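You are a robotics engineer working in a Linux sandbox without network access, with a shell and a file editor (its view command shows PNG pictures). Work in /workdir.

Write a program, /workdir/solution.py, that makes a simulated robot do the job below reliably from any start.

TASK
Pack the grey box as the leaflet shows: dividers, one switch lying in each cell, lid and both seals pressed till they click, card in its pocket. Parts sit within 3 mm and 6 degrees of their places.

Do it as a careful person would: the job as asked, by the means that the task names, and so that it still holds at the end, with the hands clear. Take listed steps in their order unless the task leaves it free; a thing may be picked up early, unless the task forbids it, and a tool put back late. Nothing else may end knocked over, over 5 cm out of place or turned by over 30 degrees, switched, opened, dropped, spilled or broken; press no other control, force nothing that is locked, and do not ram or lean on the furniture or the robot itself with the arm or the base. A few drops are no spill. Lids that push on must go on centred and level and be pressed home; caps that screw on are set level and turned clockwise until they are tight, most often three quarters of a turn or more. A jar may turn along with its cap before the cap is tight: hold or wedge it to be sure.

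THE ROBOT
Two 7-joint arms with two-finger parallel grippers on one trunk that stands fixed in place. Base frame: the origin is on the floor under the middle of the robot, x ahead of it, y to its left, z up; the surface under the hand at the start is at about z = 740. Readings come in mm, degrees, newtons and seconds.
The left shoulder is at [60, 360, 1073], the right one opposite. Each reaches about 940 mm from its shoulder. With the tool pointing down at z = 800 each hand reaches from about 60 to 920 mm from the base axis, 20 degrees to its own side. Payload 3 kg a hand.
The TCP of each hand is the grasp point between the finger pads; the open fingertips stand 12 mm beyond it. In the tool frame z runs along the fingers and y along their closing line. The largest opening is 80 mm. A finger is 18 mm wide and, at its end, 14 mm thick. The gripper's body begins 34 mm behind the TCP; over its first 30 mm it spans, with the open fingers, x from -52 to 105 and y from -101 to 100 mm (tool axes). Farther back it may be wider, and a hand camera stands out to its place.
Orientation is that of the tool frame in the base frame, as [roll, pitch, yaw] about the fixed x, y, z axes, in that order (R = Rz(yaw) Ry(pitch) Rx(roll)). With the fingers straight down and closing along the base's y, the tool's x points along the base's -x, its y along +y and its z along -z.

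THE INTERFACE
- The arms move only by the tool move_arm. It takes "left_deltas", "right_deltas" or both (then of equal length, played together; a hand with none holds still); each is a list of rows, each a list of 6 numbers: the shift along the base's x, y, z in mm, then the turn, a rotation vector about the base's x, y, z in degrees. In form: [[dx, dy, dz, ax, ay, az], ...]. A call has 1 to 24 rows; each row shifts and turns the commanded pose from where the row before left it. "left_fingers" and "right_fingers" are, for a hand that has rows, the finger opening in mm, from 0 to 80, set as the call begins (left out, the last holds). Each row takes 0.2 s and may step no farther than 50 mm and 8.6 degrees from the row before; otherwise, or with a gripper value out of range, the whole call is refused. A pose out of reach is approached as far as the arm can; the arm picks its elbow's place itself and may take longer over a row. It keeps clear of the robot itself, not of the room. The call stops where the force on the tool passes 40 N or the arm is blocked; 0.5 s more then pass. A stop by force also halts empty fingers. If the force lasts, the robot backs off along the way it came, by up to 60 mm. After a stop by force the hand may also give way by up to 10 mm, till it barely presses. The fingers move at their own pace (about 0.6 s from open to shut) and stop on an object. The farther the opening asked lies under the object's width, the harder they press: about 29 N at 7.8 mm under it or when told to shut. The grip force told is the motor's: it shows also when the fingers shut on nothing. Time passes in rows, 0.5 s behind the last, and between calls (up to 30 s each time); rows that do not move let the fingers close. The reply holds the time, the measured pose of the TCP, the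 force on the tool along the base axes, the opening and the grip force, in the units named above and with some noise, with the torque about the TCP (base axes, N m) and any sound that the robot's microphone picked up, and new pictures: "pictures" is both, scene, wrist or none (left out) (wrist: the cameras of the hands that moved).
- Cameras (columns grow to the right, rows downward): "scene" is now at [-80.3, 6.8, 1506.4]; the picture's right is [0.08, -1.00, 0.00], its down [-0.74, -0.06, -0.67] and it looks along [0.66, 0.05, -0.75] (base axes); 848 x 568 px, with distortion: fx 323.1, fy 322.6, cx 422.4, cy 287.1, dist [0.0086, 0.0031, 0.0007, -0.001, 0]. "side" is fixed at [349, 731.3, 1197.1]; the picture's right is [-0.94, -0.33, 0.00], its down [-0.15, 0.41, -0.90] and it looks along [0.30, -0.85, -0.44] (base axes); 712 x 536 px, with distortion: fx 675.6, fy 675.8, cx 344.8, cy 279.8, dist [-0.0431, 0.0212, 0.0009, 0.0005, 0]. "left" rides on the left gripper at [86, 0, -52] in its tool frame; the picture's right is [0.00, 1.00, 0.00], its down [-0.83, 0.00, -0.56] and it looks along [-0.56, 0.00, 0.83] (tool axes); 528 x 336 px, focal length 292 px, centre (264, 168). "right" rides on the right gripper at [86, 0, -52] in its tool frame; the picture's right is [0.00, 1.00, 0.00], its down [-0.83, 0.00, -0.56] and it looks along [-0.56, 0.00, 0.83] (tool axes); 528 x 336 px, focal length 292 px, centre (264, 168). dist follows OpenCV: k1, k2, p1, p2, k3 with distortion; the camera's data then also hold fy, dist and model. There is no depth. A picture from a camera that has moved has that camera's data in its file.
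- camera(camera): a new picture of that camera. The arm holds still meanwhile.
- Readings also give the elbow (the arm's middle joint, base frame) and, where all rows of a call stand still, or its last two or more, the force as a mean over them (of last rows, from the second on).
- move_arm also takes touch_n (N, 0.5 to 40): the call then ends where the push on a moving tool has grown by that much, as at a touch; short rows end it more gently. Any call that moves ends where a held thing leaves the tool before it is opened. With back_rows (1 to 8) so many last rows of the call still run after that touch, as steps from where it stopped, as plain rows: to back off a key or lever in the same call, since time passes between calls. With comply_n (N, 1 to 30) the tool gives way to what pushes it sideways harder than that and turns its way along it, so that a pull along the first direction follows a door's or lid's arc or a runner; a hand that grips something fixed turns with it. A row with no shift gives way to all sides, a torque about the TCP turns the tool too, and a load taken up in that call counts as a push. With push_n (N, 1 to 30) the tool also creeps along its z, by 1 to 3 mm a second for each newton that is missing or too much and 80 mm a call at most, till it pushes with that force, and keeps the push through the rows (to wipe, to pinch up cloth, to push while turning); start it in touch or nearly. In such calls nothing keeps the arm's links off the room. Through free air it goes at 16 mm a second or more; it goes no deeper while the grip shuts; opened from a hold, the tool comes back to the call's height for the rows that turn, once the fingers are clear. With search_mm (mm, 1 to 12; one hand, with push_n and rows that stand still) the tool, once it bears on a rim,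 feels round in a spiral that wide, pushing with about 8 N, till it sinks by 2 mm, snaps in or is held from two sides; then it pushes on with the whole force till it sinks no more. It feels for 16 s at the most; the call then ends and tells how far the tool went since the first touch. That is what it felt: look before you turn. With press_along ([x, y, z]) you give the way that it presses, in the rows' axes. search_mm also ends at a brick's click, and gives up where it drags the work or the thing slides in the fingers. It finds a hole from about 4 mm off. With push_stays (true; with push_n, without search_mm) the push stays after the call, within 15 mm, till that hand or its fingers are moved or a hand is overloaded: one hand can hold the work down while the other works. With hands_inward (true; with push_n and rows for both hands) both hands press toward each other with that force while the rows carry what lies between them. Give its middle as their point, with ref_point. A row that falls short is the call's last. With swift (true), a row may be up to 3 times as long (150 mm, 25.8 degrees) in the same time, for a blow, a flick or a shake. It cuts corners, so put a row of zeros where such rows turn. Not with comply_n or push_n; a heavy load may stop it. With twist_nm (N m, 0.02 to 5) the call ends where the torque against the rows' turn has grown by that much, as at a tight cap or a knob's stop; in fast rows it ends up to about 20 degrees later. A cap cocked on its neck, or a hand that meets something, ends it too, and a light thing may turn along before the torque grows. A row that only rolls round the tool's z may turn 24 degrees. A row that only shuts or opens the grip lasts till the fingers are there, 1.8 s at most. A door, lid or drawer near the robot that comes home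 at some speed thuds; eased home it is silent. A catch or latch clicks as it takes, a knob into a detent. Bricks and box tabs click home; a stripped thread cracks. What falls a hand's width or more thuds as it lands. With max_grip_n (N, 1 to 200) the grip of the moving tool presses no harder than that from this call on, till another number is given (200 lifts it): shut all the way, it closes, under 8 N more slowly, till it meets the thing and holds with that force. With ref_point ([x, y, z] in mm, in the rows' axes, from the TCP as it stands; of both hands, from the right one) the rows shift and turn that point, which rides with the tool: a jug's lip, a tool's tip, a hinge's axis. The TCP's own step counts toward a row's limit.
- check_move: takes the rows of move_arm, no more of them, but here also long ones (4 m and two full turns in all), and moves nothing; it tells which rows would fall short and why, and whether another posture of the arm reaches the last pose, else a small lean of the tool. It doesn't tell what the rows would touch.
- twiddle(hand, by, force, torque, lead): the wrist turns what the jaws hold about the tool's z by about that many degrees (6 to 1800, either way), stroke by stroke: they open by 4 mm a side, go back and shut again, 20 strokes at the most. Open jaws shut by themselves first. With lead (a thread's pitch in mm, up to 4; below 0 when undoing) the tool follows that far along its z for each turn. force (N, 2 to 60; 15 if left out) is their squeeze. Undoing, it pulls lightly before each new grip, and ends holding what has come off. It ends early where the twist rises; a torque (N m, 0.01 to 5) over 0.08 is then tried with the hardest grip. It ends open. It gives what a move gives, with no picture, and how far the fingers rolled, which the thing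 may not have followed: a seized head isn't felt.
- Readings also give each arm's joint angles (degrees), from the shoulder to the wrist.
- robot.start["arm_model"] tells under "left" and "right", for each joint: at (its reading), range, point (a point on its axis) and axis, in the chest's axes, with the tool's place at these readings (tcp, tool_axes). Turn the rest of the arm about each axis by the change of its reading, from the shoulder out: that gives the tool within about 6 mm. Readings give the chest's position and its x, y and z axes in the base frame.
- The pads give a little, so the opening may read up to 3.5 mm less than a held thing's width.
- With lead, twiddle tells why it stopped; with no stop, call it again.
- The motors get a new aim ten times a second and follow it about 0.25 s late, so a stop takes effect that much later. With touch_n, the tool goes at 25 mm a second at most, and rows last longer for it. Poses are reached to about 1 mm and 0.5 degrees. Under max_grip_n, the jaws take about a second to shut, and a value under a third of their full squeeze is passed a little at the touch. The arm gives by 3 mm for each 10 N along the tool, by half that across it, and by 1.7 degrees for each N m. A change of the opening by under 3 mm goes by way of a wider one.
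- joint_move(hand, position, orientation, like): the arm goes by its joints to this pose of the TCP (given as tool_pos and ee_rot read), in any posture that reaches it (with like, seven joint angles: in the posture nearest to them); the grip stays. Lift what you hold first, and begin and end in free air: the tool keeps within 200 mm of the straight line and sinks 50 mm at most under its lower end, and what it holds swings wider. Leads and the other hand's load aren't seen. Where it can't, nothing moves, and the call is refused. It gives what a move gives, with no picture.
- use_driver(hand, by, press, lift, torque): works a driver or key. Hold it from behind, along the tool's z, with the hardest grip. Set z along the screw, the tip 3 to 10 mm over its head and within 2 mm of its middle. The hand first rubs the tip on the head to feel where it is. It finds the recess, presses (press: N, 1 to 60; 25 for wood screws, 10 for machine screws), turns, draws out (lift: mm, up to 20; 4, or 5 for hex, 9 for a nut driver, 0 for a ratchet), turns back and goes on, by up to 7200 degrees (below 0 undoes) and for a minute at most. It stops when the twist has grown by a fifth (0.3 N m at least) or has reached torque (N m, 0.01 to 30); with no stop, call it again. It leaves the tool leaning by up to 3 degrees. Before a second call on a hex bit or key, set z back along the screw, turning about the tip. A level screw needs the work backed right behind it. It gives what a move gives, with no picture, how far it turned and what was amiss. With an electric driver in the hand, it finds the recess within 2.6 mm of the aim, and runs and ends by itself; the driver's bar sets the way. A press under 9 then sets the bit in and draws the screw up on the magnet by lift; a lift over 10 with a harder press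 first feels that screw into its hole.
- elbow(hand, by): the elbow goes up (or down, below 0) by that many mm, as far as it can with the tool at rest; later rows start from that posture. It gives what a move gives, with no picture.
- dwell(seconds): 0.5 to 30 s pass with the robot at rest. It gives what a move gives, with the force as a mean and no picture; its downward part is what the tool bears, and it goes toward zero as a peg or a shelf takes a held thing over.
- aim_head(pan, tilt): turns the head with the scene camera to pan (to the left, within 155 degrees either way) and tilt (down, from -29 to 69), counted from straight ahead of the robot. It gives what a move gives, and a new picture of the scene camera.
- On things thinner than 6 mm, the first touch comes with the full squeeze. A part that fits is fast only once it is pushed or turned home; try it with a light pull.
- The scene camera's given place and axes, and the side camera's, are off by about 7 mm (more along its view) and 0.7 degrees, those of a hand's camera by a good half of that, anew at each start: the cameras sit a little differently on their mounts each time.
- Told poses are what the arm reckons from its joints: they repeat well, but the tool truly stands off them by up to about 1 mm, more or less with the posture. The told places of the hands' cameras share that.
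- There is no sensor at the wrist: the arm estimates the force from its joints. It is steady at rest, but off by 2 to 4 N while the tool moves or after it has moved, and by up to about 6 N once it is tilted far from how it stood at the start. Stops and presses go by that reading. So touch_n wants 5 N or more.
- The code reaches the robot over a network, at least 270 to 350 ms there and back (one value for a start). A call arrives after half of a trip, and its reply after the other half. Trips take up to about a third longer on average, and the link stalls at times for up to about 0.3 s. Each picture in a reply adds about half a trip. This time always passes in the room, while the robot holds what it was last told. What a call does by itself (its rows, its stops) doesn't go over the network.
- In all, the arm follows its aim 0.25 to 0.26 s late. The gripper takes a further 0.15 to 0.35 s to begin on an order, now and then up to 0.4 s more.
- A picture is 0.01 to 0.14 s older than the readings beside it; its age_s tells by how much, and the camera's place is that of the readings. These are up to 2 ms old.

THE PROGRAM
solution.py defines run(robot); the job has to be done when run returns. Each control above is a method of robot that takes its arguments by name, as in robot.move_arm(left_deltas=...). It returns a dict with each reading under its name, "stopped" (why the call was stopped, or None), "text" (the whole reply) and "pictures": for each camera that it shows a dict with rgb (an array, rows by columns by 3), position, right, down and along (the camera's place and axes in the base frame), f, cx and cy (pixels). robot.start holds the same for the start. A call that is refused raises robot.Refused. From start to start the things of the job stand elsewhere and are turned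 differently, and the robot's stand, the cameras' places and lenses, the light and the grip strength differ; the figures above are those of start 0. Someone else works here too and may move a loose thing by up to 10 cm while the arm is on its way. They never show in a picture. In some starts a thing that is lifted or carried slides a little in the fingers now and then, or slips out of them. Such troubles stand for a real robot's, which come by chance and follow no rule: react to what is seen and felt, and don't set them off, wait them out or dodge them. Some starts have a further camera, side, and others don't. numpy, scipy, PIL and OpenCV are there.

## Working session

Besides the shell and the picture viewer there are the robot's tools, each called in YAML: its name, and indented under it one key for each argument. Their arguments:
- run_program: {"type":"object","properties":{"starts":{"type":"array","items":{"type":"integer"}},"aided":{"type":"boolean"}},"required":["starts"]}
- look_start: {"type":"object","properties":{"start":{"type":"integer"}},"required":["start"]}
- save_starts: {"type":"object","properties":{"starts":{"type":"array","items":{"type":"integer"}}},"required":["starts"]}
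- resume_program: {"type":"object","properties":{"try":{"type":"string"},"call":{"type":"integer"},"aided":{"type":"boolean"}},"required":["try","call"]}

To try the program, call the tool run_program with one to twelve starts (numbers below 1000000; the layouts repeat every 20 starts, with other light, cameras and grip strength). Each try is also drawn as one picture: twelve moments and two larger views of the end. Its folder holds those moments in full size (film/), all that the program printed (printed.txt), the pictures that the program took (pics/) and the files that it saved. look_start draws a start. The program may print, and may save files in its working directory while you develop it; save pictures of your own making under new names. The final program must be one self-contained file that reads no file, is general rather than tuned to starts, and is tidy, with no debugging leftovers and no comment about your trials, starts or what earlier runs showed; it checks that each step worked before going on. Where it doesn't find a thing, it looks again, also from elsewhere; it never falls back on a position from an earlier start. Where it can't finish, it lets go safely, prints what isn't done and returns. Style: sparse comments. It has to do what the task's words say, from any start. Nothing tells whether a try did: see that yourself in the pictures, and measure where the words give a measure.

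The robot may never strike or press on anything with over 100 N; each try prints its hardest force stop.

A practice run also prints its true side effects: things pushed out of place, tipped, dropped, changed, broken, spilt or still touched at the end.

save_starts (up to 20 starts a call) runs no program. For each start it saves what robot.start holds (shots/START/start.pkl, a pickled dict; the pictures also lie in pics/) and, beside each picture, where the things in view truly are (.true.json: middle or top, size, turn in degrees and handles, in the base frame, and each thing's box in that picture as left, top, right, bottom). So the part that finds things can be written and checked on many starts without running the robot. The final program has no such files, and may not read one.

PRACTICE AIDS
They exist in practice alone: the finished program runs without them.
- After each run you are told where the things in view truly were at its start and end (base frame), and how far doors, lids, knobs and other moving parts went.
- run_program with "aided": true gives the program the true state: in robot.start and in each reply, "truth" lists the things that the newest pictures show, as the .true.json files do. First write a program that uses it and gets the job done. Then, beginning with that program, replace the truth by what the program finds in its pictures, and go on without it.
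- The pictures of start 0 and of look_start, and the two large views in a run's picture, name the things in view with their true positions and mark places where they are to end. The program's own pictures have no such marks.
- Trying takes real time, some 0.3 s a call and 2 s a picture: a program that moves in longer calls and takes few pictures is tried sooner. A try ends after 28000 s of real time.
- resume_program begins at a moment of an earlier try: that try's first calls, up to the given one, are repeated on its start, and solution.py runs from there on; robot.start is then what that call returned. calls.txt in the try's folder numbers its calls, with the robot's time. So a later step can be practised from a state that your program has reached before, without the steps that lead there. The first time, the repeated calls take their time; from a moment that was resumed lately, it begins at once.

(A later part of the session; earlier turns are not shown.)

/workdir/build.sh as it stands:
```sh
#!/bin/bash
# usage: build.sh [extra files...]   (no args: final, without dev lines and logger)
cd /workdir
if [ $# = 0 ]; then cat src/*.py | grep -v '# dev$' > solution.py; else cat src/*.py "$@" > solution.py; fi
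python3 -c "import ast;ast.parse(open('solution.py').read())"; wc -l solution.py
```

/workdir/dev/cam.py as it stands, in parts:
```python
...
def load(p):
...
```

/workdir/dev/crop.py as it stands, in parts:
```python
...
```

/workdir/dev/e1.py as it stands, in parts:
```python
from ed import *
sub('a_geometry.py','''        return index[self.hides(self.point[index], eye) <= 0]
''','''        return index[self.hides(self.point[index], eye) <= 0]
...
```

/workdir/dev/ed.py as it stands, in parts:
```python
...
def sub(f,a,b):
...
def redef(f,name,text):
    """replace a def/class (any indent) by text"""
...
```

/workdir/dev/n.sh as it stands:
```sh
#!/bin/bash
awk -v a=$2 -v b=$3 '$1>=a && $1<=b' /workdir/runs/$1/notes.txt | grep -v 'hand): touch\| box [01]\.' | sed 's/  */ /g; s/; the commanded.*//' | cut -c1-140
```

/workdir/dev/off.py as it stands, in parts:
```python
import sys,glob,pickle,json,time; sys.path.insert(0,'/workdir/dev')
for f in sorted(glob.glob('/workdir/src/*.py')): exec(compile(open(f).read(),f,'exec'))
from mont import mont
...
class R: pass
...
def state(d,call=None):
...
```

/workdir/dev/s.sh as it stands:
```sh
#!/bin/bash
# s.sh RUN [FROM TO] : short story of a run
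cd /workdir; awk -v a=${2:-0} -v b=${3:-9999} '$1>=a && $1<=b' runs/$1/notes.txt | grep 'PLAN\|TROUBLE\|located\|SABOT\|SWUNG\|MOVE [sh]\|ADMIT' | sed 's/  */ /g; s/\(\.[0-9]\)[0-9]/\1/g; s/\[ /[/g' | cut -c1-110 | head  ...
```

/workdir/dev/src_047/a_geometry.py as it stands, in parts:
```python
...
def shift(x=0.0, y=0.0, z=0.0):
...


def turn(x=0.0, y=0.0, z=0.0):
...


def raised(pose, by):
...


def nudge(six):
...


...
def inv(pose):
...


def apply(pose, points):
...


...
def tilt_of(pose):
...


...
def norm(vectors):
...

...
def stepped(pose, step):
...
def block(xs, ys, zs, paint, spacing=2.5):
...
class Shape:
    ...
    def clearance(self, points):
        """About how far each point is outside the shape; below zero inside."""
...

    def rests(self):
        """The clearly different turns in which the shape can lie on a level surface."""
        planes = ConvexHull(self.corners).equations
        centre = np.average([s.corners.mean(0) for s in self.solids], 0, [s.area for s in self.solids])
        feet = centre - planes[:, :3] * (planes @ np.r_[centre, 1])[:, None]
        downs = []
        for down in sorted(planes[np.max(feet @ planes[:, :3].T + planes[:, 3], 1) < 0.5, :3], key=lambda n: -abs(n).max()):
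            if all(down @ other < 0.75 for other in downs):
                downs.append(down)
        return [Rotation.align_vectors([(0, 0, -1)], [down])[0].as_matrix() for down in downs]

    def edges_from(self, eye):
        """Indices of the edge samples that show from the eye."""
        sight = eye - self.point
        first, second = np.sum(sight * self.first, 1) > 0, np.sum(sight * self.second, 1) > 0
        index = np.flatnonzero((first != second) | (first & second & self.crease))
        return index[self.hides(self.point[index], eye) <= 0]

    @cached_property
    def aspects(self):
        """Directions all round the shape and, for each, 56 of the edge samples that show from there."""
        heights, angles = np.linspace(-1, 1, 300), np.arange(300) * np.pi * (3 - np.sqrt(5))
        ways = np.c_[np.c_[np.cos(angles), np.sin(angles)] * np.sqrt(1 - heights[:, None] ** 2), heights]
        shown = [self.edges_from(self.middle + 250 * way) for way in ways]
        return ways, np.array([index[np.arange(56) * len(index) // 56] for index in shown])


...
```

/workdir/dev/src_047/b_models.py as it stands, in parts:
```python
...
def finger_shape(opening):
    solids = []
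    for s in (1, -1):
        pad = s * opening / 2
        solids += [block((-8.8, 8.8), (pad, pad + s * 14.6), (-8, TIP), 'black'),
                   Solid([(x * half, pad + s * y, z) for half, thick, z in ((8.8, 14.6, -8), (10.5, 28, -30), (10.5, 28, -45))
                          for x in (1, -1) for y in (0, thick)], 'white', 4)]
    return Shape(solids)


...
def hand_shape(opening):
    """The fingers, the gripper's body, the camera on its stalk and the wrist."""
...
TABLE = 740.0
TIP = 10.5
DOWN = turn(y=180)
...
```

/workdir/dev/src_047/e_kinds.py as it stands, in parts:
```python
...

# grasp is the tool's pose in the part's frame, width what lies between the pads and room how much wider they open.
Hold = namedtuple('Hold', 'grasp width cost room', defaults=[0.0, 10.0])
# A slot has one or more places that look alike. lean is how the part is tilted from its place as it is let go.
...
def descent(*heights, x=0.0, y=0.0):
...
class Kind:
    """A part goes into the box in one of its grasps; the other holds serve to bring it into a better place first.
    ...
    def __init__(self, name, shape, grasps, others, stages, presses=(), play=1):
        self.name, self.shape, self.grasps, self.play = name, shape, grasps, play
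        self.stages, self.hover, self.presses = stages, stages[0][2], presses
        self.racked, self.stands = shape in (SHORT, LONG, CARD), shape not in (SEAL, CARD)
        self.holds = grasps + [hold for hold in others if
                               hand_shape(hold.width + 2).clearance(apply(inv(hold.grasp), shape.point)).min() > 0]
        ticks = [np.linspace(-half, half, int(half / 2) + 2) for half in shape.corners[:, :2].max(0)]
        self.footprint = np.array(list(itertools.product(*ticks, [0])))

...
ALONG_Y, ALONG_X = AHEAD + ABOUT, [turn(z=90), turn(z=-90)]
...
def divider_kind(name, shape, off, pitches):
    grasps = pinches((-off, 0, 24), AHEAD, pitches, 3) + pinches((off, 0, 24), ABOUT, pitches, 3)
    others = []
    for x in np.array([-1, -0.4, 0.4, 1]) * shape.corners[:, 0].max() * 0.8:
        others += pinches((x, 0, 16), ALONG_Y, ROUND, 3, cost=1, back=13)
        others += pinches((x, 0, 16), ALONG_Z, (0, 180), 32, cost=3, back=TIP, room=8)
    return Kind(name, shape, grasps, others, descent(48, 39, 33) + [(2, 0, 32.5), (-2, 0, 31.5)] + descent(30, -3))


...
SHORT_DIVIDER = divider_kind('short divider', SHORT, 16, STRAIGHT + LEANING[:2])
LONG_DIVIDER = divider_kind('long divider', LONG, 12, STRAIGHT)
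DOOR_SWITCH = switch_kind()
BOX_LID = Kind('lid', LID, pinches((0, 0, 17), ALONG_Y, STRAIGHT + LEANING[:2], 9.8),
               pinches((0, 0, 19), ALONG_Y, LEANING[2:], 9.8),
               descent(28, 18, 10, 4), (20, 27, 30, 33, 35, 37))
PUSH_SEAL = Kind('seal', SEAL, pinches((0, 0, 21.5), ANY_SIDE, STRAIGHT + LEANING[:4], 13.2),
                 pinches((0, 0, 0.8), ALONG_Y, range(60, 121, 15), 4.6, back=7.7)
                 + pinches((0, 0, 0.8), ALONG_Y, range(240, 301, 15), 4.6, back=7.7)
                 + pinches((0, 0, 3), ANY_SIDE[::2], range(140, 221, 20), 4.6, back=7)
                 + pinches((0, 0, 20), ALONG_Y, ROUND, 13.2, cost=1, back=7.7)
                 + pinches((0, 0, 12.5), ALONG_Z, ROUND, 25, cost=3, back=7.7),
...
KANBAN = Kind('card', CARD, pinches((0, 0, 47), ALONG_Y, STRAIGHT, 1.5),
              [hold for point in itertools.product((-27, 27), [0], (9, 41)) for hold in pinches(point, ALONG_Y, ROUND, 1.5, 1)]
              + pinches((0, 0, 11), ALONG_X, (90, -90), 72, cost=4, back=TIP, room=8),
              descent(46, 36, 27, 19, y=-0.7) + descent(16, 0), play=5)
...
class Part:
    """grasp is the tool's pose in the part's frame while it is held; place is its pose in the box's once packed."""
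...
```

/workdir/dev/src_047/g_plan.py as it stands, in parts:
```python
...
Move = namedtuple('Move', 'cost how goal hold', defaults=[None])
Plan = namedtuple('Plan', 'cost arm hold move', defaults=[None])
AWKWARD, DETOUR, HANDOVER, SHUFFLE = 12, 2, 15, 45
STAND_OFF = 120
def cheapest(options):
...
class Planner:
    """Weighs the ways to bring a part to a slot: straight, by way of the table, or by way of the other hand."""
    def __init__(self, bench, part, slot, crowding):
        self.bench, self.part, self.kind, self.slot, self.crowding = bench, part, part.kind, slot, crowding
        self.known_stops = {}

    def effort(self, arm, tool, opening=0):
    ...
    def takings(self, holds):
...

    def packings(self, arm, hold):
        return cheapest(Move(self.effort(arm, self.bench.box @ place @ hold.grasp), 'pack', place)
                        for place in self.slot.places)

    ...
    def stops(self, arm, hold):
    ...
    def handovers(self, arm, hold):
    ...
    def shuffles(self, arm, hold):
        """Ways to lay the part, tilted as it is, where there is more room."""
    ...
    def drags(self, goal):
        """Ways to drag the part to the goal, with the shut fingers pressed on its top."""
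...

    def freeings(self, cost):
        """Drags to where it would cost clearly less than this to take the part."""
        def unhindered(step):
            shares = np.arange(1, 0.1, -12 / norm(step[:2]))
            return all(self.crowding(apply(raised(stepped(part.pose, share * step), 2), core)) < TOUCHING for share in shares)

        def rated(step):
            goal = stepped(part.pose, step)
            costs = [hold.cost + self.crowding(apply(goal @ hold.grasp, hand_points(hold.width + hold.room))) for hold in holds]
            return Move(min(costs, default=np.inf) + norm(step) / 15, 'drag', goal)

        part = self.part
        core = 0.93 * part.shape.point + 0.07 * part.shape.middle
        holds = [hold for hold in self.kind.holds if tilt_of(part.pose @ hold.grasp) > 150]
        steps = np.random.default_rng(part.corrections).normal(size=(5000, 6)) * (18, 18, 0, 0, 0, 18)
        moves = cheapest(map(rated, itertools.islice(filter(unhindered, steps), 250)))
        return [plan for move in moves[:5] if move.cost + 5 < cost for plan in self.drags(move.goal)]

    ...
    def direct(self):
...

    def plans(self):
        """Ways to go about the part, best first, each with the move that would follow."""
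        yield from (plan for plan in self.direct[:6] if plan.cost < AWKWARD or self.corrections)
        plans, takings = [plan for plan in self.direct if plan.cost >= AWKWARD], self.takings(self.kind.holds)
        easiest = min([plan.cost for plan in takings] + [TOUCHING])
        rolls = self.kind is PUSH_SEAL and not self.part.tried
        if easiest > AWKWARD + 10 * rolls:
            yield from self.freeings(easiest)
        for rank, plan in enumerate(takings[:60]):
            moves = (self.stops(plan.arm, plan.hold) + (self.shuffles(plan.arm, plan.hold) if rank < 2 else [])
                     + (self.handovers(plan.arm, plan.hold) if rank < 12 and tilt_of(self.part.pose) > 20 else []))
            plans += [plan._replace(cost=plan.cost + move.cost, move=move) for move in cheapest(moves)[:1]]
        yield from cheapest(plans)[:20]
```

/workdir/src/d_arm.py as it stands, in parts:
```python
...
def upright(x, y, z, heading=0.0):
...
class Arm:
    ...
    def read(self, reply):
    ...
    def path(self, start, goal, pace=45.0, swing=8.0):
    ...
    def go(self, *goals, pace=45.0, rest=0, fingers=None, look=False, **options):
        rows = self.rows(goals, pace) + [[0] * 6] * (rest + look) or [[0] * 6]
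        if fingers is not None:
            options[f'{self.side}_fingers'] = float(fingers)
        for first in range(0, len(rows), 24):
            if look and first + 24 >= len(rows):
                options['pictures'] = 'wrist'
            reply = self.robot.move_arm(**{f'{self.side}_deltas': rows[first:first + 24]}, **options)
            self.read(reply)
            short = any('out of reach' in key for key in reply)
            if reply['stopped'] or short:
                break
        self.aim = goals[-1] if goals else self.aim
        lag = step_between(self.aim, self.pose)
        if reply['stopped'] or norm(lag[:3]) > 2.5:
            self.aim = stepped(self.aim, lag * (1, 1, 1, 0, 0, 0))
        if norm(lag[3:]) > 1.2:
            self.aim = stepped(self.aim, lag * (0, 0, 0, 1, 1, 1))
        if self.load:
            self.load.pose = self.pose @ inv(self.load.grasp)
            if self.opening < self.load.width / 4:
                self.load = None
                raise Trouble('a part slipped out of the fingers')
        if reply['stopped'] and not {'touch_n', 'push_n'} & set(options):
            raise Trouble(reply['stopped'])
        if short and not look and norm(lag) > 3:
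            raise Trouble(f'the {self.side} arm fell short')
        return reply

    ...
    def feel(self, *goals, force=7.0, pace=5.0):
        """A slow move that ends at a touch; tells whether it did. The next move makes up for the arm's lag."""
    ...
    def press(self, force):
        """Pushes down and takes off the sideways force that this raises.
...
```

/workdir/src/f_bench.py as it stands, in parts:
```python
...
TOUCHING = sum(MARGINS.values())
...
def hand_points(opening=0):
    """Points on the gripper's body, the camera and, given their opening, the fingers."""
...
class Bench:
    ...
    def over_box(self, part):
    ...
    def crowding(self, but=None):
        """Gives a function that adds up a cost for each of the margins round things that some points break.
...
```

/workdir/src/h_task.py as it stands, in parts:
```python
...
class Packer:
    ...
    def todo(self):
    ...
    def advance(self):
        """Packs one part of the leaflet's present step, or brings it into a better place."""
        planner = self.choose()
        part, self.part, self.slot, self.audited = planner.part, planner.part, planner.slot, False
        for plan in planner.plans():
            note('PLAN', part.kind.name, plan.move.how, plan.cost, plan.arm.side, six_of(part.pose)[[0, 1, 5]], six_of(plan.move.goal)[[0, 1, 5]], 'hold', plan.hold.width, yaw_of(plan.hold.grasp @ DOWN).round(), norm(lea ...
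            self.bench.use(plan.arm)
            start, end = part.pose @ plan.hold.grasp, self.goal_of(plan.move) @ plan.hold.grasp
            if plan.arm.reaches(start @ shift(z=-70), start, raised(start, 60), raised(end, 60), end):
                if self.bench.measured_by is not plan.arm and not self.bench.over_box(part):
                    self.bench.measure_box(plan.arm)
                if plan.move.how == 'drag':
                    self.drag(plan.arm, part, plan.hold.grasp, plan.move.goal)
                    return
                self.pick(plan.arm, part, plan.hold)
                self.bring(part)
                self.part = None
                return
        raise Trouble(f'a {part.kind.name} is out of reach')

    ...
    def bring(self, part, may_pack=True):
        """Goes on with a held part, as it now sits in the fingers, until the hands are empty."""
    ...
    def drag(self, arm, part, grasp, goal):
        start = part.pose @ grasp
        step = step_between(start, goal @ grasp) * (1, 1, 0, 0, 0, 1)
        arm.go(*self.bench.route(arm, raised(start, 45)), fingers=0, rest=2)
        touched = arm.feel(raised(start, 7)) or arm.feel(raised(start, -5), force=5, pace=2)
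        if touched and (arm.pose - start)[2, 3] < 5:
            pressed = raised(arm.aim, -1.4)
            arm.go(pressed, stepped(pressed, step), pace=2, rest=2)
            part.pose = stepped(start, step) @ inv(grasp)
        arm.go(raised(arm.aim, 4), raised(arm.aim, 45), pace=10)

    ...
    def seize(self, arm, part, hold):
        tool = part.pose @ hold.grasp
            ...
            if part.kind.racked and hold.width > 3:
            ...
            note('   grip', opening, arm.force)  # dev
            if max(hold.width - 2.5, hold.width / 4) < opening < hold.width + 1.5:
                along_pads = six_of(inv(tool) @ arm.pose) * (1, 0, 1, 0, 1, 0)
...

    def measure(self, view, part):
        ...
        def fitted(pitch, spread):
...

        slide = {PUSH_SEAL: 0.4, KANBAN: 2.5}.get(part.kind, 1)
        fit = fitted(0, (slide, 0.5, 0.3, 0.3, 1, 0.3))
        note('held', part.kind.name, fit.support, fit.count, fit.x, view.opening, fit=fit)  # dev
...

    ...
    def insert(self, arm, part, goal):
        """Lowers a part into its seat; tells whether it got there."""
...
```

```bash
cd /workdir/dev; cat > /tmp/e.py <<'EOF'
import sys; sys.path.insert(0,'/workdir/dev')
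from ed import *
sub('a_geometry.py', '''    def rests(self):''', '''    @cached_property
    def skin(self):
        points = np.random.default_rng(0).uniform(self.corners.min(0), self.corners.max(0), (30000, 3))
        return np.vstack([self.point, points[abs(self.clearance(points) + 0.3) < 0.3][:2000]])

    def rests(self):''')
sub('g_plan.py', '''    def packings(self, arm, hold):''', '''    def grabs(self):
        """Rough holds from above on whatever comes between the pads, if it neither tapers nor is met too askew."""
        part, holds = self.part, []
        dice, skin = np.random.default_rng(len(part.tried)), apply(part.pose, part.shape.skin)
        for point, (yaw, roll, pitch) in zip(dice.choice(skin, 6000), dice.uniform(-1, 1, (6000, 3)) * (90, 12, 20)):
            tool = upright(*point, yaw) @ turn(roll, pitch) @ shift(z=3 - TIP)
            local = apply(inv(tool), skin)
            inset = np.minimum(PAD - abs(local[:, 0]), TIP - local[:, 2])
            near, held = local[inset > -1.5, 1], local[inset > 2]
            if len(held) < 10 or np.ptp(near) - np.ptp(held[:, 1]) > 3.5 or local[:, 2].min() < -25:
                continue
            low, high = (held[side * held[:, 1] > np.max(side * held[:, 1]) - 0.8, ::2] for side in (-1, 1))
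            skew = norm(low[:, None] - high).min() / (np.ptp(near) + 8)
            grasp = inv(part.pose) @ tool @ shift(y=(near.min() + near.max()) / 2)
            if skew < 0.7:
                holds += [Hold(grasp @ way, round(np.ptp(near)), GRAB + 10 * skew, 4) for way in ALONG_Y]
        return holds

    def packings(self, arm, hold):''')
sub('g_plan.py', 'AWKWARD, DETOUR, HANDOVER, SHUFFLE = 12, 2, 15, 45', 'AWKWARD, DETOUR, GRAB, HANDOVER, SHUFFLE = 12, 2, 10, 15, 45')
sub('b_models.py', 'TIP = 10.5', 'TIP, PAD = 10.5, 8.8')
sub('b_models.py', "block((-8.8, 8.8), (pad,", "block((-PAD, PAD), (pad,")
sub('b_models.py', "((8.8, 14.6, -8)", "((PAD, 14.6, -8)")
EOF
python3 /tmp/e.py; cat > cover.py <<'EOF'
from off import *
from multiprocessing import Pool
kind=globals()[sys.argv[1]]; run,call,poses=pickle.load(open(f'poses_{sys.argv[1]}.pkl','rb'))
P=state(run,call); b=P.bench; b.parts=[p for p in b.parts if p.slot or not b.over_box(p)]; crowd=b.crowding()
if kind is DOOR_SWITCH: poses=[b.box@nudge(x) for x in ([-67.6,-23.9,29.6,86.5,-30.5,62.3],[-64.7,-24.2,30.8,83.5,-47.4,44.4],[-59.2,-9.7,24.6,63.6,-13.6,48.8],[-63.6,-12.8,8.6,25.4,8.9,32.3])]+poses
def f(T):
    t=time.process_time(); part=Part(kind,T); pl=Planner(b,part,P.todo()[0],crowd)
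    a=pl.takings(kind.holds); G=pl.grabs(); g=pl.takings(G)
    c=lambda L:(round(L[0].cost,1),L[0].hold.width,round(L[0].hold.cost,1),round(crowd(apply(T@L[0].hold.grasp,hand_points(L[0].hold.width+L[0].hold.room))),1)) if L else (99,0,0,99)
    return tilt_of(T),c(a),c(g),len(G),time.process_time()-t
with Pool(4) as p: R=p.map(f,poses[:int(sys.argv[2])]+poses[-int(sys.argv[2]):])
for r in R[:4]: print(round(r[0]),*map(np.array,r[1:3]),r[3],round(r[4],1))
for lo,hi in((0,15),(15,165),(165,181)):
    S=[r for r in R if lo<=r[0]<hi]
    print(lo,hi,len(S),'holds',[sum(r[1][3]<x for r in S) for x in(5,9,15,58)],'grabs',[sum(r[2][3]<x for r in S) for x in(5,9,15,58)],'either',[sum(min(r[1][3],r[2][3])<x for r in S) for x in(5,9,15,58)])
EOF
nproc; time OMP_NUM_THREADS=1 python3 cover.py DOOR_SWITCH 40 | sed 's/np.int64//g'
```

```text
2
86 [99  0  0 99] [11.7 22.  10.1  0. ] 5168 3.2
93 [99  0  0 99] [11.5 21.  10.2  0. ] 5232 2.4
63 [99  0  0 99] [40.5 20.  10.2 27.8] 6150 2.7
27 [99  0  0 99] [99  0  0 99] 6666 2.8
0 15 45 holds [(1), (3), (6), (8)] grabs [(11), (14), (17), (17)] either [(11), (14), (17), (17)]
15 165 22 holds [(5), (5), (5), (7)] grabs [(17), (18), (18), (20)] either [(17), (18), (18), (20)]
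165 181 13 holds [(2), (2), (3), (5)] grabs [(5), (5), (6), (6)] either [(5), (5), (6), (6)]
real	1m48.833s
user	3m33.901s
sys	0m0.345s
```

```bash
cd /workdir/dev; cat > /tmp/t.py <<'EOF'
import glob,pickle,numpy as np
E=[];C=[];S=[]
for p in sorted(glob.glob('/workdir/runs/0[34]*')):
    try: LOG=pickle.load(open(p+'/log.pkl','rb'))[0]
    except Exception: continue
    for s in('left','right'):
        o=[x[2][s+'_opening'] for x in LOG if s+'_opening' in x[2]]
        low=sorted(set(v for v in o if v<1.5))
        if low: E.append(low)
    for i,(n,k,o) in enumerate(LOG):
        if 'left the tool' in str(o.get('stopped')):
            s=[x for x in('left','right') if x+'_deltas' in k][0]; S.append((p[-11:],i,o[s+'_opening']))
print(E[-45:]);print(S)
EOF
python3 /tmp/t.py; cd ..; dev/s.sh 047_start19 100 420 34
```

```text
100 located switch 0.8 0.6 [37.3 25.3 24.8 -14.3 70.4 8.8]
100 PLAN switch drag 1.3 right [763.6 -187.2 -58.5 ] [760.5 -215.1 -69.1] hold 0 90.0 0.0
109 located switch 1.0 0.8 [56.4 23.6 26.1 -29.0 177.0 0.8]
109 PLAN switch drag 4.0 right [765.7 -206.0 0.1] [777.4 -209.6 -0.1 ] hold 0 90.0 0.0
118 located switch 1 0.8 [61.5 33.5 26.0 -1.3 179.2 -0.2]
118 PLAN switch set down 56.3 right [776.4 -209.2 -0.9] [475.1 -394.8 -1.1] hold 7.4 -0.0 1.0
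126 MOVE set down 45.7 right [475.1 -394.8 761.8 157.6 86.3 -1.1]
132 PLAN switch pack 4.9 right [615.0 94.5 -3.5] [-64.3 28.2 0. ] hold 7.4 0.0 0.0
150 ADMIT switch [-0.7 0.1 0.2 -0.0 0.0 0.9]
150 PLAN switch pack 5.9 right [705.1 12.4 -0.7] [0. 28.2 0. ] hold 7.4 0.0 0.0
160 SABOTAGE switch [-34.5 24.4 65.3]
163 TROUBLE a part slipped out of the fingers
166 located switch 1.0 0.8 [-19.0 29.3 19.2 -3.8 53.2 4.1]
166 PLAN switch set down 62.9 right [755.9 -130.9 -68.0] [600. -170. -18.2] hold 7.4 180.0 13.0
172 TROUBLE the fingers missed a switch
175 located switch 1 0.8 [-19.1 28.6 19.5 -3.8 53.2 7.2]
175 PLAN switch drag 1.3 right [755.4 -130.9 -65.0] [753.7 -130.3 -62.9] hold 0 90.0 0.0
184 located switch 1 0.8 [-18.6 28.9 19.4 -3.0 52.9 5.0]
184 PLAN switch set down 39.9 right [755.6 -131.2 -67.2] [600. -170. -18.2] hold 7.4 180.0 13.0
190 TROUBLE the fingers missed a switch
193 located switch 1 0.8 [-18.6 28.8 19.4 -2.9 53. 5.4]
193 PLAN switch set down 41.1 right [755.7 -131.3 -66.7] [600. -170. -18.1] hold 7.4 180.0 13.0
199 TROUBLE the fingers missed a switch
202 located switch 1 0.8 [-19.3 27.8 19.3 -4.0 53.0 8.2]
202 PLAN switch set down 48.6 right [755.1 -130.7 -63.9] [600. -170. -18.1] hold 7.4 180.0 13.0
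208 TROUBLE the fingers missed a switch
211 located switch 1 0.8 [-19.1 27.6 19.4 -4.6 53.1 8.8]
211 PLAN switch set down 51.0 right [755.0 -130.9 -63.3 ] [600. -170. -18.1] hold 7.4 180.0 13.0
217 TROUBLE the fingers missed a switch
220 located switch 1 0.8 [-19.1 27.5 19.6 -4.8 53.2 9.0]
220 PLAN switch set down 46.6 right [754.9 -131.1 -63.1] [600. -170. -18.1] hold 7.4 180.0 13.0
226 TROUBLE the fingers missed a switch
229 located switch 1 0.8 [-19.6 26.4 19.8 -6.0 53.4 12. ]
229 PLAN switch drag 1.3 right [753.8 -130.7 -60.1] [757.0 -134.7 -65.5 ] hold 0 90.0 0.0Traceback (most recent call last):
  File "/tmp/t.py", line 12, in <module>
    s=[x for x in('left','right') if x+'_deltas' in k][0]; S.append((p[-11:],i,o[s+'_opening']))
      ~~~~~~~~~~~~~~~~~~~~~~~~~~~~~~~~~~~~~~~~~~~~~~~~^^^
IndexError: list index out of range
```

```bash
cd /workdir/dev; sed -i "s/if 'left the tool' in str(o.get('stopped')):/if 'left the tool' in str(o.get('stopped')) and n=='move_arm':/" /tmp/t.py; python3 /tmp/t.py; cd ..; dev/n.sh 047_start19 166 200 | grep 'feel\|grip\|track'; cd dev; python3 tr.py 047_start19 168 181 switch | cut -c1-150; python3 crop.py 047_start19 3 3 -19 29 55 164b 165 166b
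```

```text
[[0.0, 0.7], [0.0, 0.2, 0.7], [0.0], [0.0, 0.8], [0.0, 1.0], [0.0, 0.6], [0.0, 0.6], [0.0, 0.7], [0.0], [0.0, 0.8], [0.0], [0.0], [0.0], [0.0], [0.0], [0.0], [0.0, 0.9], [0.0, 0.7], [0.0], [0.6], [0.0], [0.0, 0.7], [0.0, 0.7], [0.0], [0.0, 0.7], [0.0], [0.0], [0.0, 0.6], [0.0, 0.6], [0.0], [0.0], [0.0], [0.0], [0.0], [0.0], [0.0, 0.7], [0.0, 0.6], [0.0, 0.6], [0.0], [0.0], [0.0], [0.0], [0.0, 0.7], [0.0], [0.0, 0.6]]
[('031_start13', 159, 0.0), ('/039_start1', 111, 0.0), ('/039_start4', 369, 0.0), ('/039_start6', 290, 0.0), ('/042_start1', 130, 0.0), ('046_start13', 358, 0.0), ('/046_start7', 285, 0.0), ('047_start15', 260, 0.0), ('047_start18', 24, 0.0), ('048_start36', 149, 0.0), ('048_start37', 47, 0.0)]
168 track switch 0.73 146 [-0.35 0.13 0.12 -0.04 0.04 1.32]
171 feel True [ 0.19 -0.55 4.98 -0.17 -0.13 0.29] [ 0.4 0. -0.3]
179 feel True [ 1.06 -0.1 9.11 0.13 -0.06 0.18] [-1.1 -0.3 3.4]
186 track switch 0.72 143 [ 0.46 -0.09 -0.04 -0.04 0.03 1.15]
189 feel True [ 0.51 -0.2 3.91 -0.08 0.14 0.37] [-0.6 0.6 0.8]
195 track switch 0.74 143 [-0.41 0.08 -0.26 -0.16 0.06 0.62]
198 feel True [ 0.02 0.07 4.01 0.1 -0.37 0.47] [-0.8 -0.7 1.9]
168 420.8 [764.2, -171.5, 831.2] F 0.0 o 80.0  [759, -140, 766] t54 [739.0, 793.0]
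169 422.9 [763.1, -165.3, 807.1] F 1.4 o 13.0  [759, -140, 766] t54 [739.0, 793.0]
170 425.0 [759.4, -159.3, 776.9] F 1.1 o 13.0  [759, -140, 766] t54 [739.0, 793.0]
171 426.7 [758.2, -156.6, 768.2] F -0.3 o 13.0  [758, -140, 766] t53 [739.0, 792.0]
172 428.3 [766.0, -172.3, 836.1] F 0.6 o 13.0  [758, -140, 766] t54 [739.0, 792.0]
173 432.6 [740.7, -139.6, 878.1] F -0.3 o 80.0  [746, -87, 755] t0 [744.0, 766.0] [758, -140, 766] t54 [739.0, 792.0]
174 436.4 [754.8, -157.8, 877.8] F 1.2 o 80.0  [758, -140, 766] t54 [739.0, 792.0]
175 440.1 [775.6, -148.4, 877.8] F 1.2 o 80.0  [758, -140, 766] t54 [739.0, 792.0]
177 447.1 [750.1, -133.8, 846.1] F 1.6 o 0.0  [746, -87, 755] t0 [744.0, 766.0] [758, -140, 766] t54 [739.0, 792.0]
178 449.5 [750.5, -133.6, 807.9] F 2.1 o 0.0  [746, -87, 755] t0 [744.0, 766.0] [758, -140, 766] t54 [739.0, 792.0]
179 451.3 [750.0, -133.4, 804.5] F 3.4 o 0.0  [746, -87, 755] t0 [744.0, 766.0] [758, -140, 766] t53 [739.0, 792.0]
180 452.9 [748.9, -133.8, 804.3] F 5.3 o 0.0  [746, -87, 755] t0 [744.0, 766.0] [758, -140, 766] t53 [739.0, 793.0]
181 455.0 [748.1, -133.0, 847.5] F 0.5 o 0.0  [746, -87, 755] t0 [744.0, 766.0] [759, -140, 766] t53 [739.0, 792.0]
```

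```bash
cd /workdir/dev; cat > /tmp/e.py <<'EOF'
import sys; sys.path.insert(0,'/workdir/dev')
from ed import *
# holds
sub('e_kinds.py', "hand_shape(hold.width + 2).clearance(apply(inv(hold.grasp), shape.point)).min() > 0]", "hand_shape(hold.width + 5).clearance(apply(inv(hold.grasp), shape.point)).min() > 1.3]")
sub('e_kinds.py', '''# grasp is the tool's pose in the part's frame, width what lies between the pads and room how much wider they open.
Hold = namedtuple('Hold', 'grasp width cost room', defaults=[0.0, 10.0])''', '''# grasp is the tool's pose in the part's frame and width what lies between the pads.
# They open wider than that by room, and may shut narrower by give.
Hold = namedtuple('Hold', 'grasp width cost room give', defaults=[0.0, 10.0, 2.5])''')
sub('e_kinds.py', '''    return Kind(name, shape, grasps, others, descent(48, 39, 33) + [(2, 0, 32.5), (-2, 0, 31.5)] + descent(30, -3))''',
'''    zigzag = [(2 * (-1) ** k, 0, 33 - 1.3 * k) for k in range(6)]
    return Kind(name, shape, grasps, others, descent(48, 39, 33.5) + zigzag + descent(25, -3))''')
# arm
sub('d_arm.py', "if self.opening < self.load.width / 4:", "if self.opening < 0.2:")
sub('d_arm.py', "if short and not look and norm(lag) > 3:", "if short and 'pictures' not in options and (look or norm(lag) > 3):")
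# planner
sub('g_plan.py', 'SHUFFLE = 12, 2, 10, 15, 45', 'SHUFFLE = 12, 2, 6, 15, 45')
sub('g_plan.py', '''            grasp = inv(part.pose) @ tool @ shift(y=(near.min() + near.max()) / 2)
            if skew < 0.7:
                holds += [Hold(grasp @ way, round(np.ptp(near)), GRAB + 10 * skew, 4) for way in ALONG_Y]
''', '''            grasp, width = inv(part.pose) @ tool @ shift(y=(near.min() + near.max()) / 2), round(np.ptp(near))
            if skew < 0.7 and width < 50:
                holds += [Hold(grasp @ way, width, GRAB + 10 * skew + width / 30, 4, width) for way in ALONG_Y]
''')
redef('g_plan.py', 'freeings', '''
    def freeings(self, holds):
        """Places to drag the part to, each with the cost of taking it there by one of the holds."""
        def unhindered(step):
            shares = np.arange(1, 0.1, -12 / norm(step[:2]))
            return all(self.crowding(apply(raised(stepped(part.pose, share * step), 2), core)) < TOUCHING for share in shares)

        def rated(step):
            goal = stepped(part.pose, step)
            costs = [hold.cost + self.crowding(apply(goal @ hold.grasp, hand_points(hold.width + hold.room))) for hold in holds]
            return Move(min(costs + [TOUCHING]) + norm(step) / 15, 'drag', goal)

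        part = self.part
        core = 0.93 * part.shape.point + 0.07 * part.shape.middle
        holds = [hold for hold in holds if tilt_of(part.pose @ hold.grasp) > 150]
        steps = self.dice.normal(size=(5000, 6)) * (18, 18, 0, 0, 0, 18)
        steps = steps[norm(steps / (3, 3, 1, 1, 1, 12)) > 1]
        return cheapest(map(rated, [*itertools.islice(filter(unhindered, steps), 250)] or steps[:5] / 3))[:5]
''')
redef('g_plan.py', 'plans', '''
    def plans(self):
        """Ways to go about the part, best first, each with the move that would follow.

        A part that is hard to take is dragged first; the more often that was done, the sooner the fingers try anyway.
        """
        yield from (plan for plan in self.direct[:6] if plan.cost < AWKWARD or self.corrections)
        plans, takings = [plan for plan in self.direct if plan.cost >= AWKWARD], self.takings(self.kind.holds)
        grabs, tried = self.grabs(), self.part.tried
        roughest = self.takings(grabs)[:3]
        easiest = min([plan.cost for plan in takings + roughest], default=np.inf)
        worth = easiest - 5 - 10 * (self.kind is PUSH_SEAL) + 4 * len(tried) - 8 * tried.count('drag')
        if worth > 7:
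            narrow = sorted(grabs, key=lambda hold: hold.cost + hold.width / 3)[:120:4]
            for move in self.freeings(self.kind.holds + narrow):
                yield from self.drags(move.goal) if move.cost < worth else ()
        for rank, plan in [*enumerate(takings[:60]), *enumerate(roughest)]:
            moves = self.stops(plan.arm, plan.hold) + (self.shuffles(plan.arm, plan.hold) if rank < 2 else [])
            if rank < 12 and tilt_of(self.part.pose) > 20 and plan.hold.give < 3:
                moves += self.handovers(plan.arm, plan.hold)
            plans += [plan._replace(cost=plan.cost + move.cost, move=move) for move in cheapest(moves)[:1]]
        yield from cheapest(plans)[:20]
''')
sub('g_plan.py', "        self.known_stops = {}\n", "        self.known_stops, self.dice = {}, np.random.default_rng(len(part.tried))\n")
sub('g_plan.py', '''        part, holds = self.part, []
        dice, skin = np.random.default_rng(len(part.tried)), apply(part.pose, part.shape.skin)
''', '''        part, dice, holds = self.part, self.dice, []
        skin = apply(part.pose, part.shape.skin)
''')
# task
sub('h_task.py', "                self.bring(part)\n", "                self.bring(part, may_pack=plan.move.how != 'set down')\n")
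sub('h_task.py', '''        touched = arm.feel(raised(start, 7)) or arm.feel(raised(start, -5), force=5, pace=2)
        if touched and (arm.pose - start)[2, 3] < 5:''', '''        part.tried.append('drag')
        touched = arm.feel(raised(start, 9)) or arm.feel(raised(start, -5), force=5, pace=2)
        if touched and (arm.pose - start)[2, 3] < 7.5:''')
sub('h_task.py', "if max(hold.width - 2.5, hold.width / 4) < opening < hold.width + 1.5:", "if max(hold.width - hold.give, 0.3) < opening < hold.width + 1.5:")
sub('h_task.py', "fit = fitted(0, (slide, 0.5, 0.3, 0.3, 1, 0.3))", "fit = fitted(0, (slide, 0.5, 0.3, 0.3, 0.15 if part.kind.racked else 1, 0.3))")
EOF
python3 /tmp/e.py; cat > /tmp/t.py <<'EOF'
exec(open('/workdir/dev/off.py').read())
import collections
for k in (SHORT_DIVIDER,LONG_DIVIDER,DOOR_SWITCH,BOX_LID,PUSH_SEAL,KANBAN): print(k.name,dict(collections.Counter(h.width for h in k.holds[len(k.grasps):])))
EOF
python3 /tmp/t.py; sed -i 's#/workdir/src/#/workdir/dev/src_047/#' off.py; python3 /tmp/t.py; sed -i 's#/workdir/dev/src_047/#/workdir/src/#' off.py; cd ..; dev/s.sh 047_start14 200 660 45
```

```text
short divider {3: 132, 32: 16}
long divider {3: 100, 32: 16}
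switch {7.4: 64, 23.5: 44, 13: 60, 21.6: 96, 49.4: 96}
lid {9.8: 6}
seal {4.6: 60, 13.2: 48, 25: 48}
card {1.5: 96, 72: 4}
short divider {3: 132, 32: 16}
long divider {3: 108, 32: 16}
switch {7.4: 84, 23.5: 52, 13: 60, 21.6: 96, 49.4: 96}
lid {9.8: 6}
seal {4.6: 76, 13.2: 48, 25: 48}
card {1.5: 104, 72: 4}
202 located switch 0.9 0.7 [5.6 -25.4 7.7 23.4 -3.6 -21.3]
202 PLAN switch drag 8.7 left [479.7 1.3 -110.0] [476.1 -1.0 -94.7] hold 0 -58.0 0.0
211 located switch 0.9 0.7 [3.9 -28.1 3.8 0.0 0.1 -17.7]
211 PLAN switch set down 6.2 left [461.7 239.5 123.8] [450. 230. -60.4] hold 23.5 90.0 0.0
217 TROUBLE the fingers missed a switch
222 located switch 1 0.9 [-231.8 -44.3 -0.2 1.0 0.2 -145.5]
222 PLAN switch set down 7.6 left [727.9 247.6 26.3 ] [600. 205. -60.3] hold 23.5 -90.0 0.0
230 MOVE set down 5.4 left [600. 205. 740. 0. 0. -60.3]
236 PLAN switch pack 2.0 left [599.6 204.0 -60.1] [0. 28.2 0. ] hold 7.4 0.0 0.0
254 ADMIT switch [-0.2 1.3 -0.0 0.0 0.0 0.4]
254 PLAN switch drag 1.9 left [476.4 2.2 -108.1] [475.4 6.4 -90.5] hold 0 90.0 0.0
263 located switch 1 0.8 [0.6 -31.8 3.7 -0.0 0.4 1.4]
263 ADMIT switch [0.7 -3.5 -0.2 0. 0. 1.4]
263 PLAN switch drag 1.9 left [472.1 5.7 -89.0] [475.7 6.4 -90.5] hold 0 90.0 0.0
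272 located switch 1 0.7 [0.2 -29.2 3.9 -0.1 0.5 -0.2]
272 ADMIT switch [0.3 -0.9 -0.0 0. 0. -0.2]
272 PLAN switch set down 6.6 left [609.3 283.3 146.3] [550. 255. -150.5] hold 7.4 180.0 0.0
280 MOVE set down 4.7 left [550. 255. 740. -0. -0. -150.5]
286 PLAN switch pack 1.7 left [549.9 255.6 -150.6] [-64.3 -28.2 0. ] hold 7.4 0.0 0.0
305 ADMIT switch [-1.1 0.4 0.0 -0.0 0.0 -0.2]
305 PLAN switch set down 6.1 left [461.7 238.3 124.0] [475. 230. -150.5] hold 7.4 180.0 0.0
313 MOVE set down 4.4 left [475. 230. 740. -0. -0. -150.5]
319 PLAN switch pack 1.7 left [475.2 230.6 -150.5] [64.3 -28.2 0. ] hold 7.4 0.0 0.0
330 SABOTAGE switch [7.6 -26.6 67.5]
333 TROUBLE a part slipped out of the fingers
338 located switch 0.9 0.8 [69.8 -24.7 26.1 12.3 179.0 -0.9]
338 PLAN switch hand over 48.5 right [479.5 -62.5 1.3 ] [510.0 -10.9 -65.1] hold 7.4 -0.0 1.0
347 MOVE hand over 38.6 right [510.0 -10.9 901.7 -75.5 -75.5 -65.0]
362 MOVE set down 5.6 left [375. 55. 740. -0. -0. -150.5]
368 PLAN switch pack 1.7 left [374.1 55.7 -150.5] [64.3 -28.2 0. ] hold 7.4 0.0 0.0
388 ADMIT switch [0.3 2.6 -0.2 0. 0.0 0.2]
388 PLAN switch drag 1.0 left [477.9 -58.2 -90.2 ] [475.3 -57.8 -90.4] hold 0 90.0 0.0
399 located switch 1 0.8 [63.9 -28.8 4.0 -0.3 0.9 0.8]
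399 ADMIT switch [-0.1 -0.5 0.0 0. 0. 0.8]
403 ADMIT switch [-0.2 1.2 -0.4 0.0 0.0 1.1]
403 ADMIT switch [-0.2 1.4 -0.3 0.0 0.0 -0.2]
403 ADMIT switch [-0.9 0.3 0.0 -0.0 0.0 -0.3]
403 ADMIT switch [-1.3 0.8 -0.1 -0.0 0.0 1.5]
403 ADMIT switch [0.5 -0.9 -0.0 -0.0 0.0 0.2 ]
403 ADMIT switch [0.0 -0.4 -0.1 -0.0 0.0 -0.2]
403 PLAN lid pack 2.0 right [325.2 203.7 92.5] [0. 0. 180.] hold 9.8 0.0 0.0
429 PLAN seal pack 1.9 right [590.8 -12.9 -0.3] [110. 0. 90.] hold 13.2 0.0 0.0
439 SABOTAGE seal [74.4 34.7 66.9 ]
442 TROUBLE a part slipped out of the fingers
445 located seal 1.2 0.8 [127.1 -21.4 6.9 88.2 -23.2 -25.5]
```

```bash
cd /workdir; dev/n.sh 047_start14 212 217 | head; dev/n.sh 048_start34 176 184 | head;  dev/n.sh 047_start14 484 526 | grep -v ' box \|locate ' | cut -c1-125 | head -42; dev/s.sh 047_start14 590 645 8
```

```text
213 box 3.00 0.92 1229 [-0.06 -0.04 0.22 0. 0.03 0.01]
214 track switch 0.93 154 [-0.86 0.41 0.09 0.05 0.02 0.12]
216 feel True [ 0.95 1.1 0.65 -0.35 -0.33 -0.41] [-0.6 1.3 0.9]
217 TROUBLE the fingers missed a switch
177 track switch 0.87 178 [ 0.55 -0.39 0.42 -0.08 0.04 1.04]
181 grip 0.00 [-0.1 -1.8 0.1]
183 TROUBLE the fingers missed a switch
484 check row 4 (row 4: the arm would meet the other arm; short by 59.0 mm and 0.0 degrees; no clear posture reaches the last
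486 check row 2, 4 (row 2: the arm would meet the other arm; short by 9.0 mm and 3.0 degrees; no clear posture reaches the la
488 check row 4 (row 4: the arm would meet the other arm; short by 35.0 mm and 0.0 degrees; no clear posture reaches the last
490 check row 4 (row 4: the arm would meet the other arm; short by 45.0 mm and 0.0 degrees; no clear posture reaches the last
492 check row 4 (row 4: the arm would meet the other arm; short by 51.0 mm and 0.0 degrees; no clear posture reaches the last
494 check row 4 (row 4: the arm would meet the other arm; short by 79.0 mm and 0.0 degrees; no clear posture reaches the last
496 check row 4 (row 4: the arm would meet the other arm; short by 79.0 mm and 0.0 degrees; no clear posture reaches the last
498 check row 4 (row 4: the arm would meet the other arm; short by 52.0 mm and 0.0 degrees; no clear posture reaches the last
500 check row 4 (row 4: the arm would meet the other arm; short by 45.0 mm and 0.0 degrees; no clear posture reaches the last
502 check row 4 (row 4: the arm would meet the other arm; short by 51.0 mm and 0.0 degrees; no clear posture reaches the last
504 check row 4 (row 4: the arm would meet the other arm; short by 44.0 mm and 0.0 degrees; no clear posture reaches the last
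506 check row 4 (row 4: the arm would meet the other arm; short by 50.0 mm and 0.0 degrees; no clear posture reaches the last
506 TROUBLE no way was found for a seal
507 MOVE set down 45.79 right [274.83 5.05 765.09 177.92 -26.42 1.26]
508 held seal 0.52 44 [-0.66 0.12 -0.37 -0.19 -1.28 -0.01] 3.80
508 SWUNG 0.69 43 [ 0.69 0.1 -0.71 -0.17 -5.44 -0.01]
511 feel True [ 0.16 0.13 1.1 0.11 -0.2 -0.12] [-1.5 -0.1 2.3]
518 located seal 1 0.90 [ 4.52 -228.15 24.49 144.21 107.55 0.98]
518 PLAN seal hand over 39.95 right [ 470.98 -133.38 -42.14] [510. -9.07 -84.58] hold 4.60 -0.00 0.00
521 track seal 0.96 80 [ 0.15 -0.14 -0.3 0. 0.04 0.51]
524 feel True [-0.4 0.39 7.7 0.11 -0.17 -0.07] [-1.2 -0.5 2.6]
525 TROUBLE the fingers missed a seal
598 SWUNG 0.9 41 [-2.7 -0.4 1.8 0.1 23.7 -0.0]
623 PLAN card pack 1.7 left [298.5 -96.5 -89.6] [0. -66. 0.] hold 1.5 0.0 0.0
633 SABOTAGE card [31.7 -88.3 68.3]
636 TROUBLE a part slipped out of the fingers
640 located card 1.1 0.9 [33.9 -84.5 -0.3 0.7 41.9 174.6]
640 TROUBLE a card is out of reach
643 located card 1 0.9 [33.9 -84.7 -0.6 -27.1 0.2 -0.3]
643 TROUBLE a card is out of reach
```

```bash
cd /workdir/dev; python3 tr.py 048_start37 55 58 "" | cut -c1-170; cat > x10.py <<'EOF'
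RESUME=('048_start37',57)
def T(tag):
    o=LOG[-1][2]; print(tag,o['right_tool_pos'],o['right_wrist_force'],o['right_wrist_torque'],*[(t['centre'],t['yaw'],t['tilt']) for t in o['truth'] if 'grey ret' in t['name'] or ('short div' in t['name'] and t['tilt']>30)])
def experiment(P):
    arm=P.arms[1]; arm.load=None; start=arm.aim
    arm.press(20); T('pressed')
    base=arm.aim
    for a in (-4,-8,-12):
        arm.go(stepped(base,np.array([0,0,0,0,0,a])),rest=2); T(a)
    arm.go(raised(arm.aim,40),pace=7,rest=2); T('up')
EOF
cd ..; ./build.sh dev/logger.py dev/x10.py dev/restore.py
```

```text
55 178.3 [686.4, -90.8, 759.1] F -0.3 o 39.8  [665, -45, 760] t0 [740.0, 780.0] [670, -100, 751] t92 [744.0, 758.0]
56 179.9 [687.0, -91.2, 757.6] F -0.2 o 39.8  [665, -45, 760] t0 [740.0, 780.0] [670, -100, 751] t92 [744.0, 758.0]
57 181.3 [687.1, -91.3, 757.8] F -1.1 o 31.0  [665, -45, 760] t0 [740.0, 780.0] [670, -100, 751] t92 [744.0, 758.0]
58 183.3 [686.8, -91.0, 797.5] F -3.0 o 31.0  [664, -46, 781] t12 [736.0, 827.0] [669, -100, 791] t92 [784.0, 798.0]
1879 solution.py
```

resume_program:
  try: "048_start37"
  call: 57
  aided: true

```text
start 37: the program ran to its end; ended at 192 s after 6 calls; force stops 0; side effects: pk cross is still touched; picture: runs/049_start37/film.png
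truly, at the start (base frame, mm): grey returnable box middle [664.0, -46.0, 760.0], turned -90.0 degrees; short divider middle [519.0, -148.0, 759.0], turned -90.0 degrees; short divider middle [485.0, -148.0, 759.0], turned -90.0 degrees; long divider middle [553.0, -148.0, 759.0], turned -90.0 degrees; finished switch middle [615.0, 223.0, 751.0], turned 94.0 degrees; finished switch middle [795.0, -91.0, 751.0], turned -154.0 degrees; finished switch middle [680.0, 192.0, 751.0], turned 0.0 degrees; finished switch middle [661.0, 116.0, 751.0], turned -157.0 degrees; finished switch middle [799.0, 227.0, 751.0], turned 172.0 degrees; finished switch middle [796.0, 79.0, 751.0], turned 21.0 degrees; pink kanban card middle [450.0, -148.0, 768.0], turned -90.0 degrees; yellow box lid middle [504.0, 122.0, 753.0], turned -87.0 degrees; red push seal middle [682.0, -266.0, 752.0], turned -42.0 degrees; red push seal middle [461.0, -47.0, 752.0], turned -99.0 degrees; small yellow bin middle [538.0, 328.0, 761.0], turned 3.0 degrees; steel pipe clip middle [460.0, 328.0, 753.0], turned -97.0 degrees
truly, at the end (base frame, mm): grey returnable box middle [669.0, -44.0, 760.0], turned -102.0 degrees; short divider middle [682.0, -14.0, 760.0], turned 168.0 degrees; short divider middle [663.0, -99.0, 780.0], turned -164.0 degrees; long divider middle [553.0, -148.0, 759.0], turned -90.0 degrees; finished switch middle [615.0, 223.0, 751.0], turned 94.0 degrees; finished switch middle [795.0, -91.0, 751.0], turned -154.0 degrees; finished switch middle [680.0, 192.0, 751.0], turned 0.0 degrees; finished switch middle [661.0, 116.0, 751.0], turned -157.0 degrees; finished switch middle [799.0, 227.0, 751.0], turned 172.0 degrees; finished switch middle [796.0, 79.0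, 751.0], turned 21.0 degrees; pink kanban card middle [450.0, -148.0, 768.0], turned -90.0 degrees; yellow box lid middle [504.0, 122.0, 753.0], turned -87.0 degrees; red push seal middle [682.0, -266.0, 752.0], turned -42.0 degrees; red push seal middle [461.0, -47.0, 752.0], turned -99.0 degrees; green sign middle [456.0, 560.0, 766.0], turned -90.0 degrees; short blue post middle [532.0, 472.0, 775.0], turned -90.0 degrees
truly, parts that move: first cover tip slides from 0 (shut) to 4 (open) mm: 0 at the start, 0 to 0 on the way, 0 at the end
pressed [687.0, -91.2, 756.9] [-6.1, -3.3, 19.8] [-0.46, -0.22, 0.08] ([665.0, -45.0, 760.0], -90.0, 0) ([670.0, -100.0, 750.0], -152.0, 91)
-4 [689.4, -89.3, 756.9] [1.9, -0.1, 13.9] [-0.29, -0.24, 0.47] ([669.0, -43.0, 760.0], -92.0, 0) ([672.0, -98.0, 750.0], -155.0, 91)
-8 [686.7, -91.7, 757.4] [5.4, 1.7, 14.1] [-0.39, -0.18, 0.66] ([669.0, -44.0, 760.0], -96.0, 0) ([668.0, -99.0, 750.0], -159.0, 92)
-12 [686.1, -92.2, 757.4] [2.1, 0.3, 15.1] [-0.44, -0.24, 0.5] ([672.0, -43.0, 760.0], -100.0, 0) ([667.0, -98.0, 751.0], -163.0, 92)
up [681.7, -93.9, 787.0] [-0.7, -1.1, -1.8] [0.15, -0.05, 0.02] ([669.0, -44.0, 760.0], -102.0, 0) ([663.0, -99.0, 780.0], -164.0, 93)

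cpu 0 s, calls 7
```

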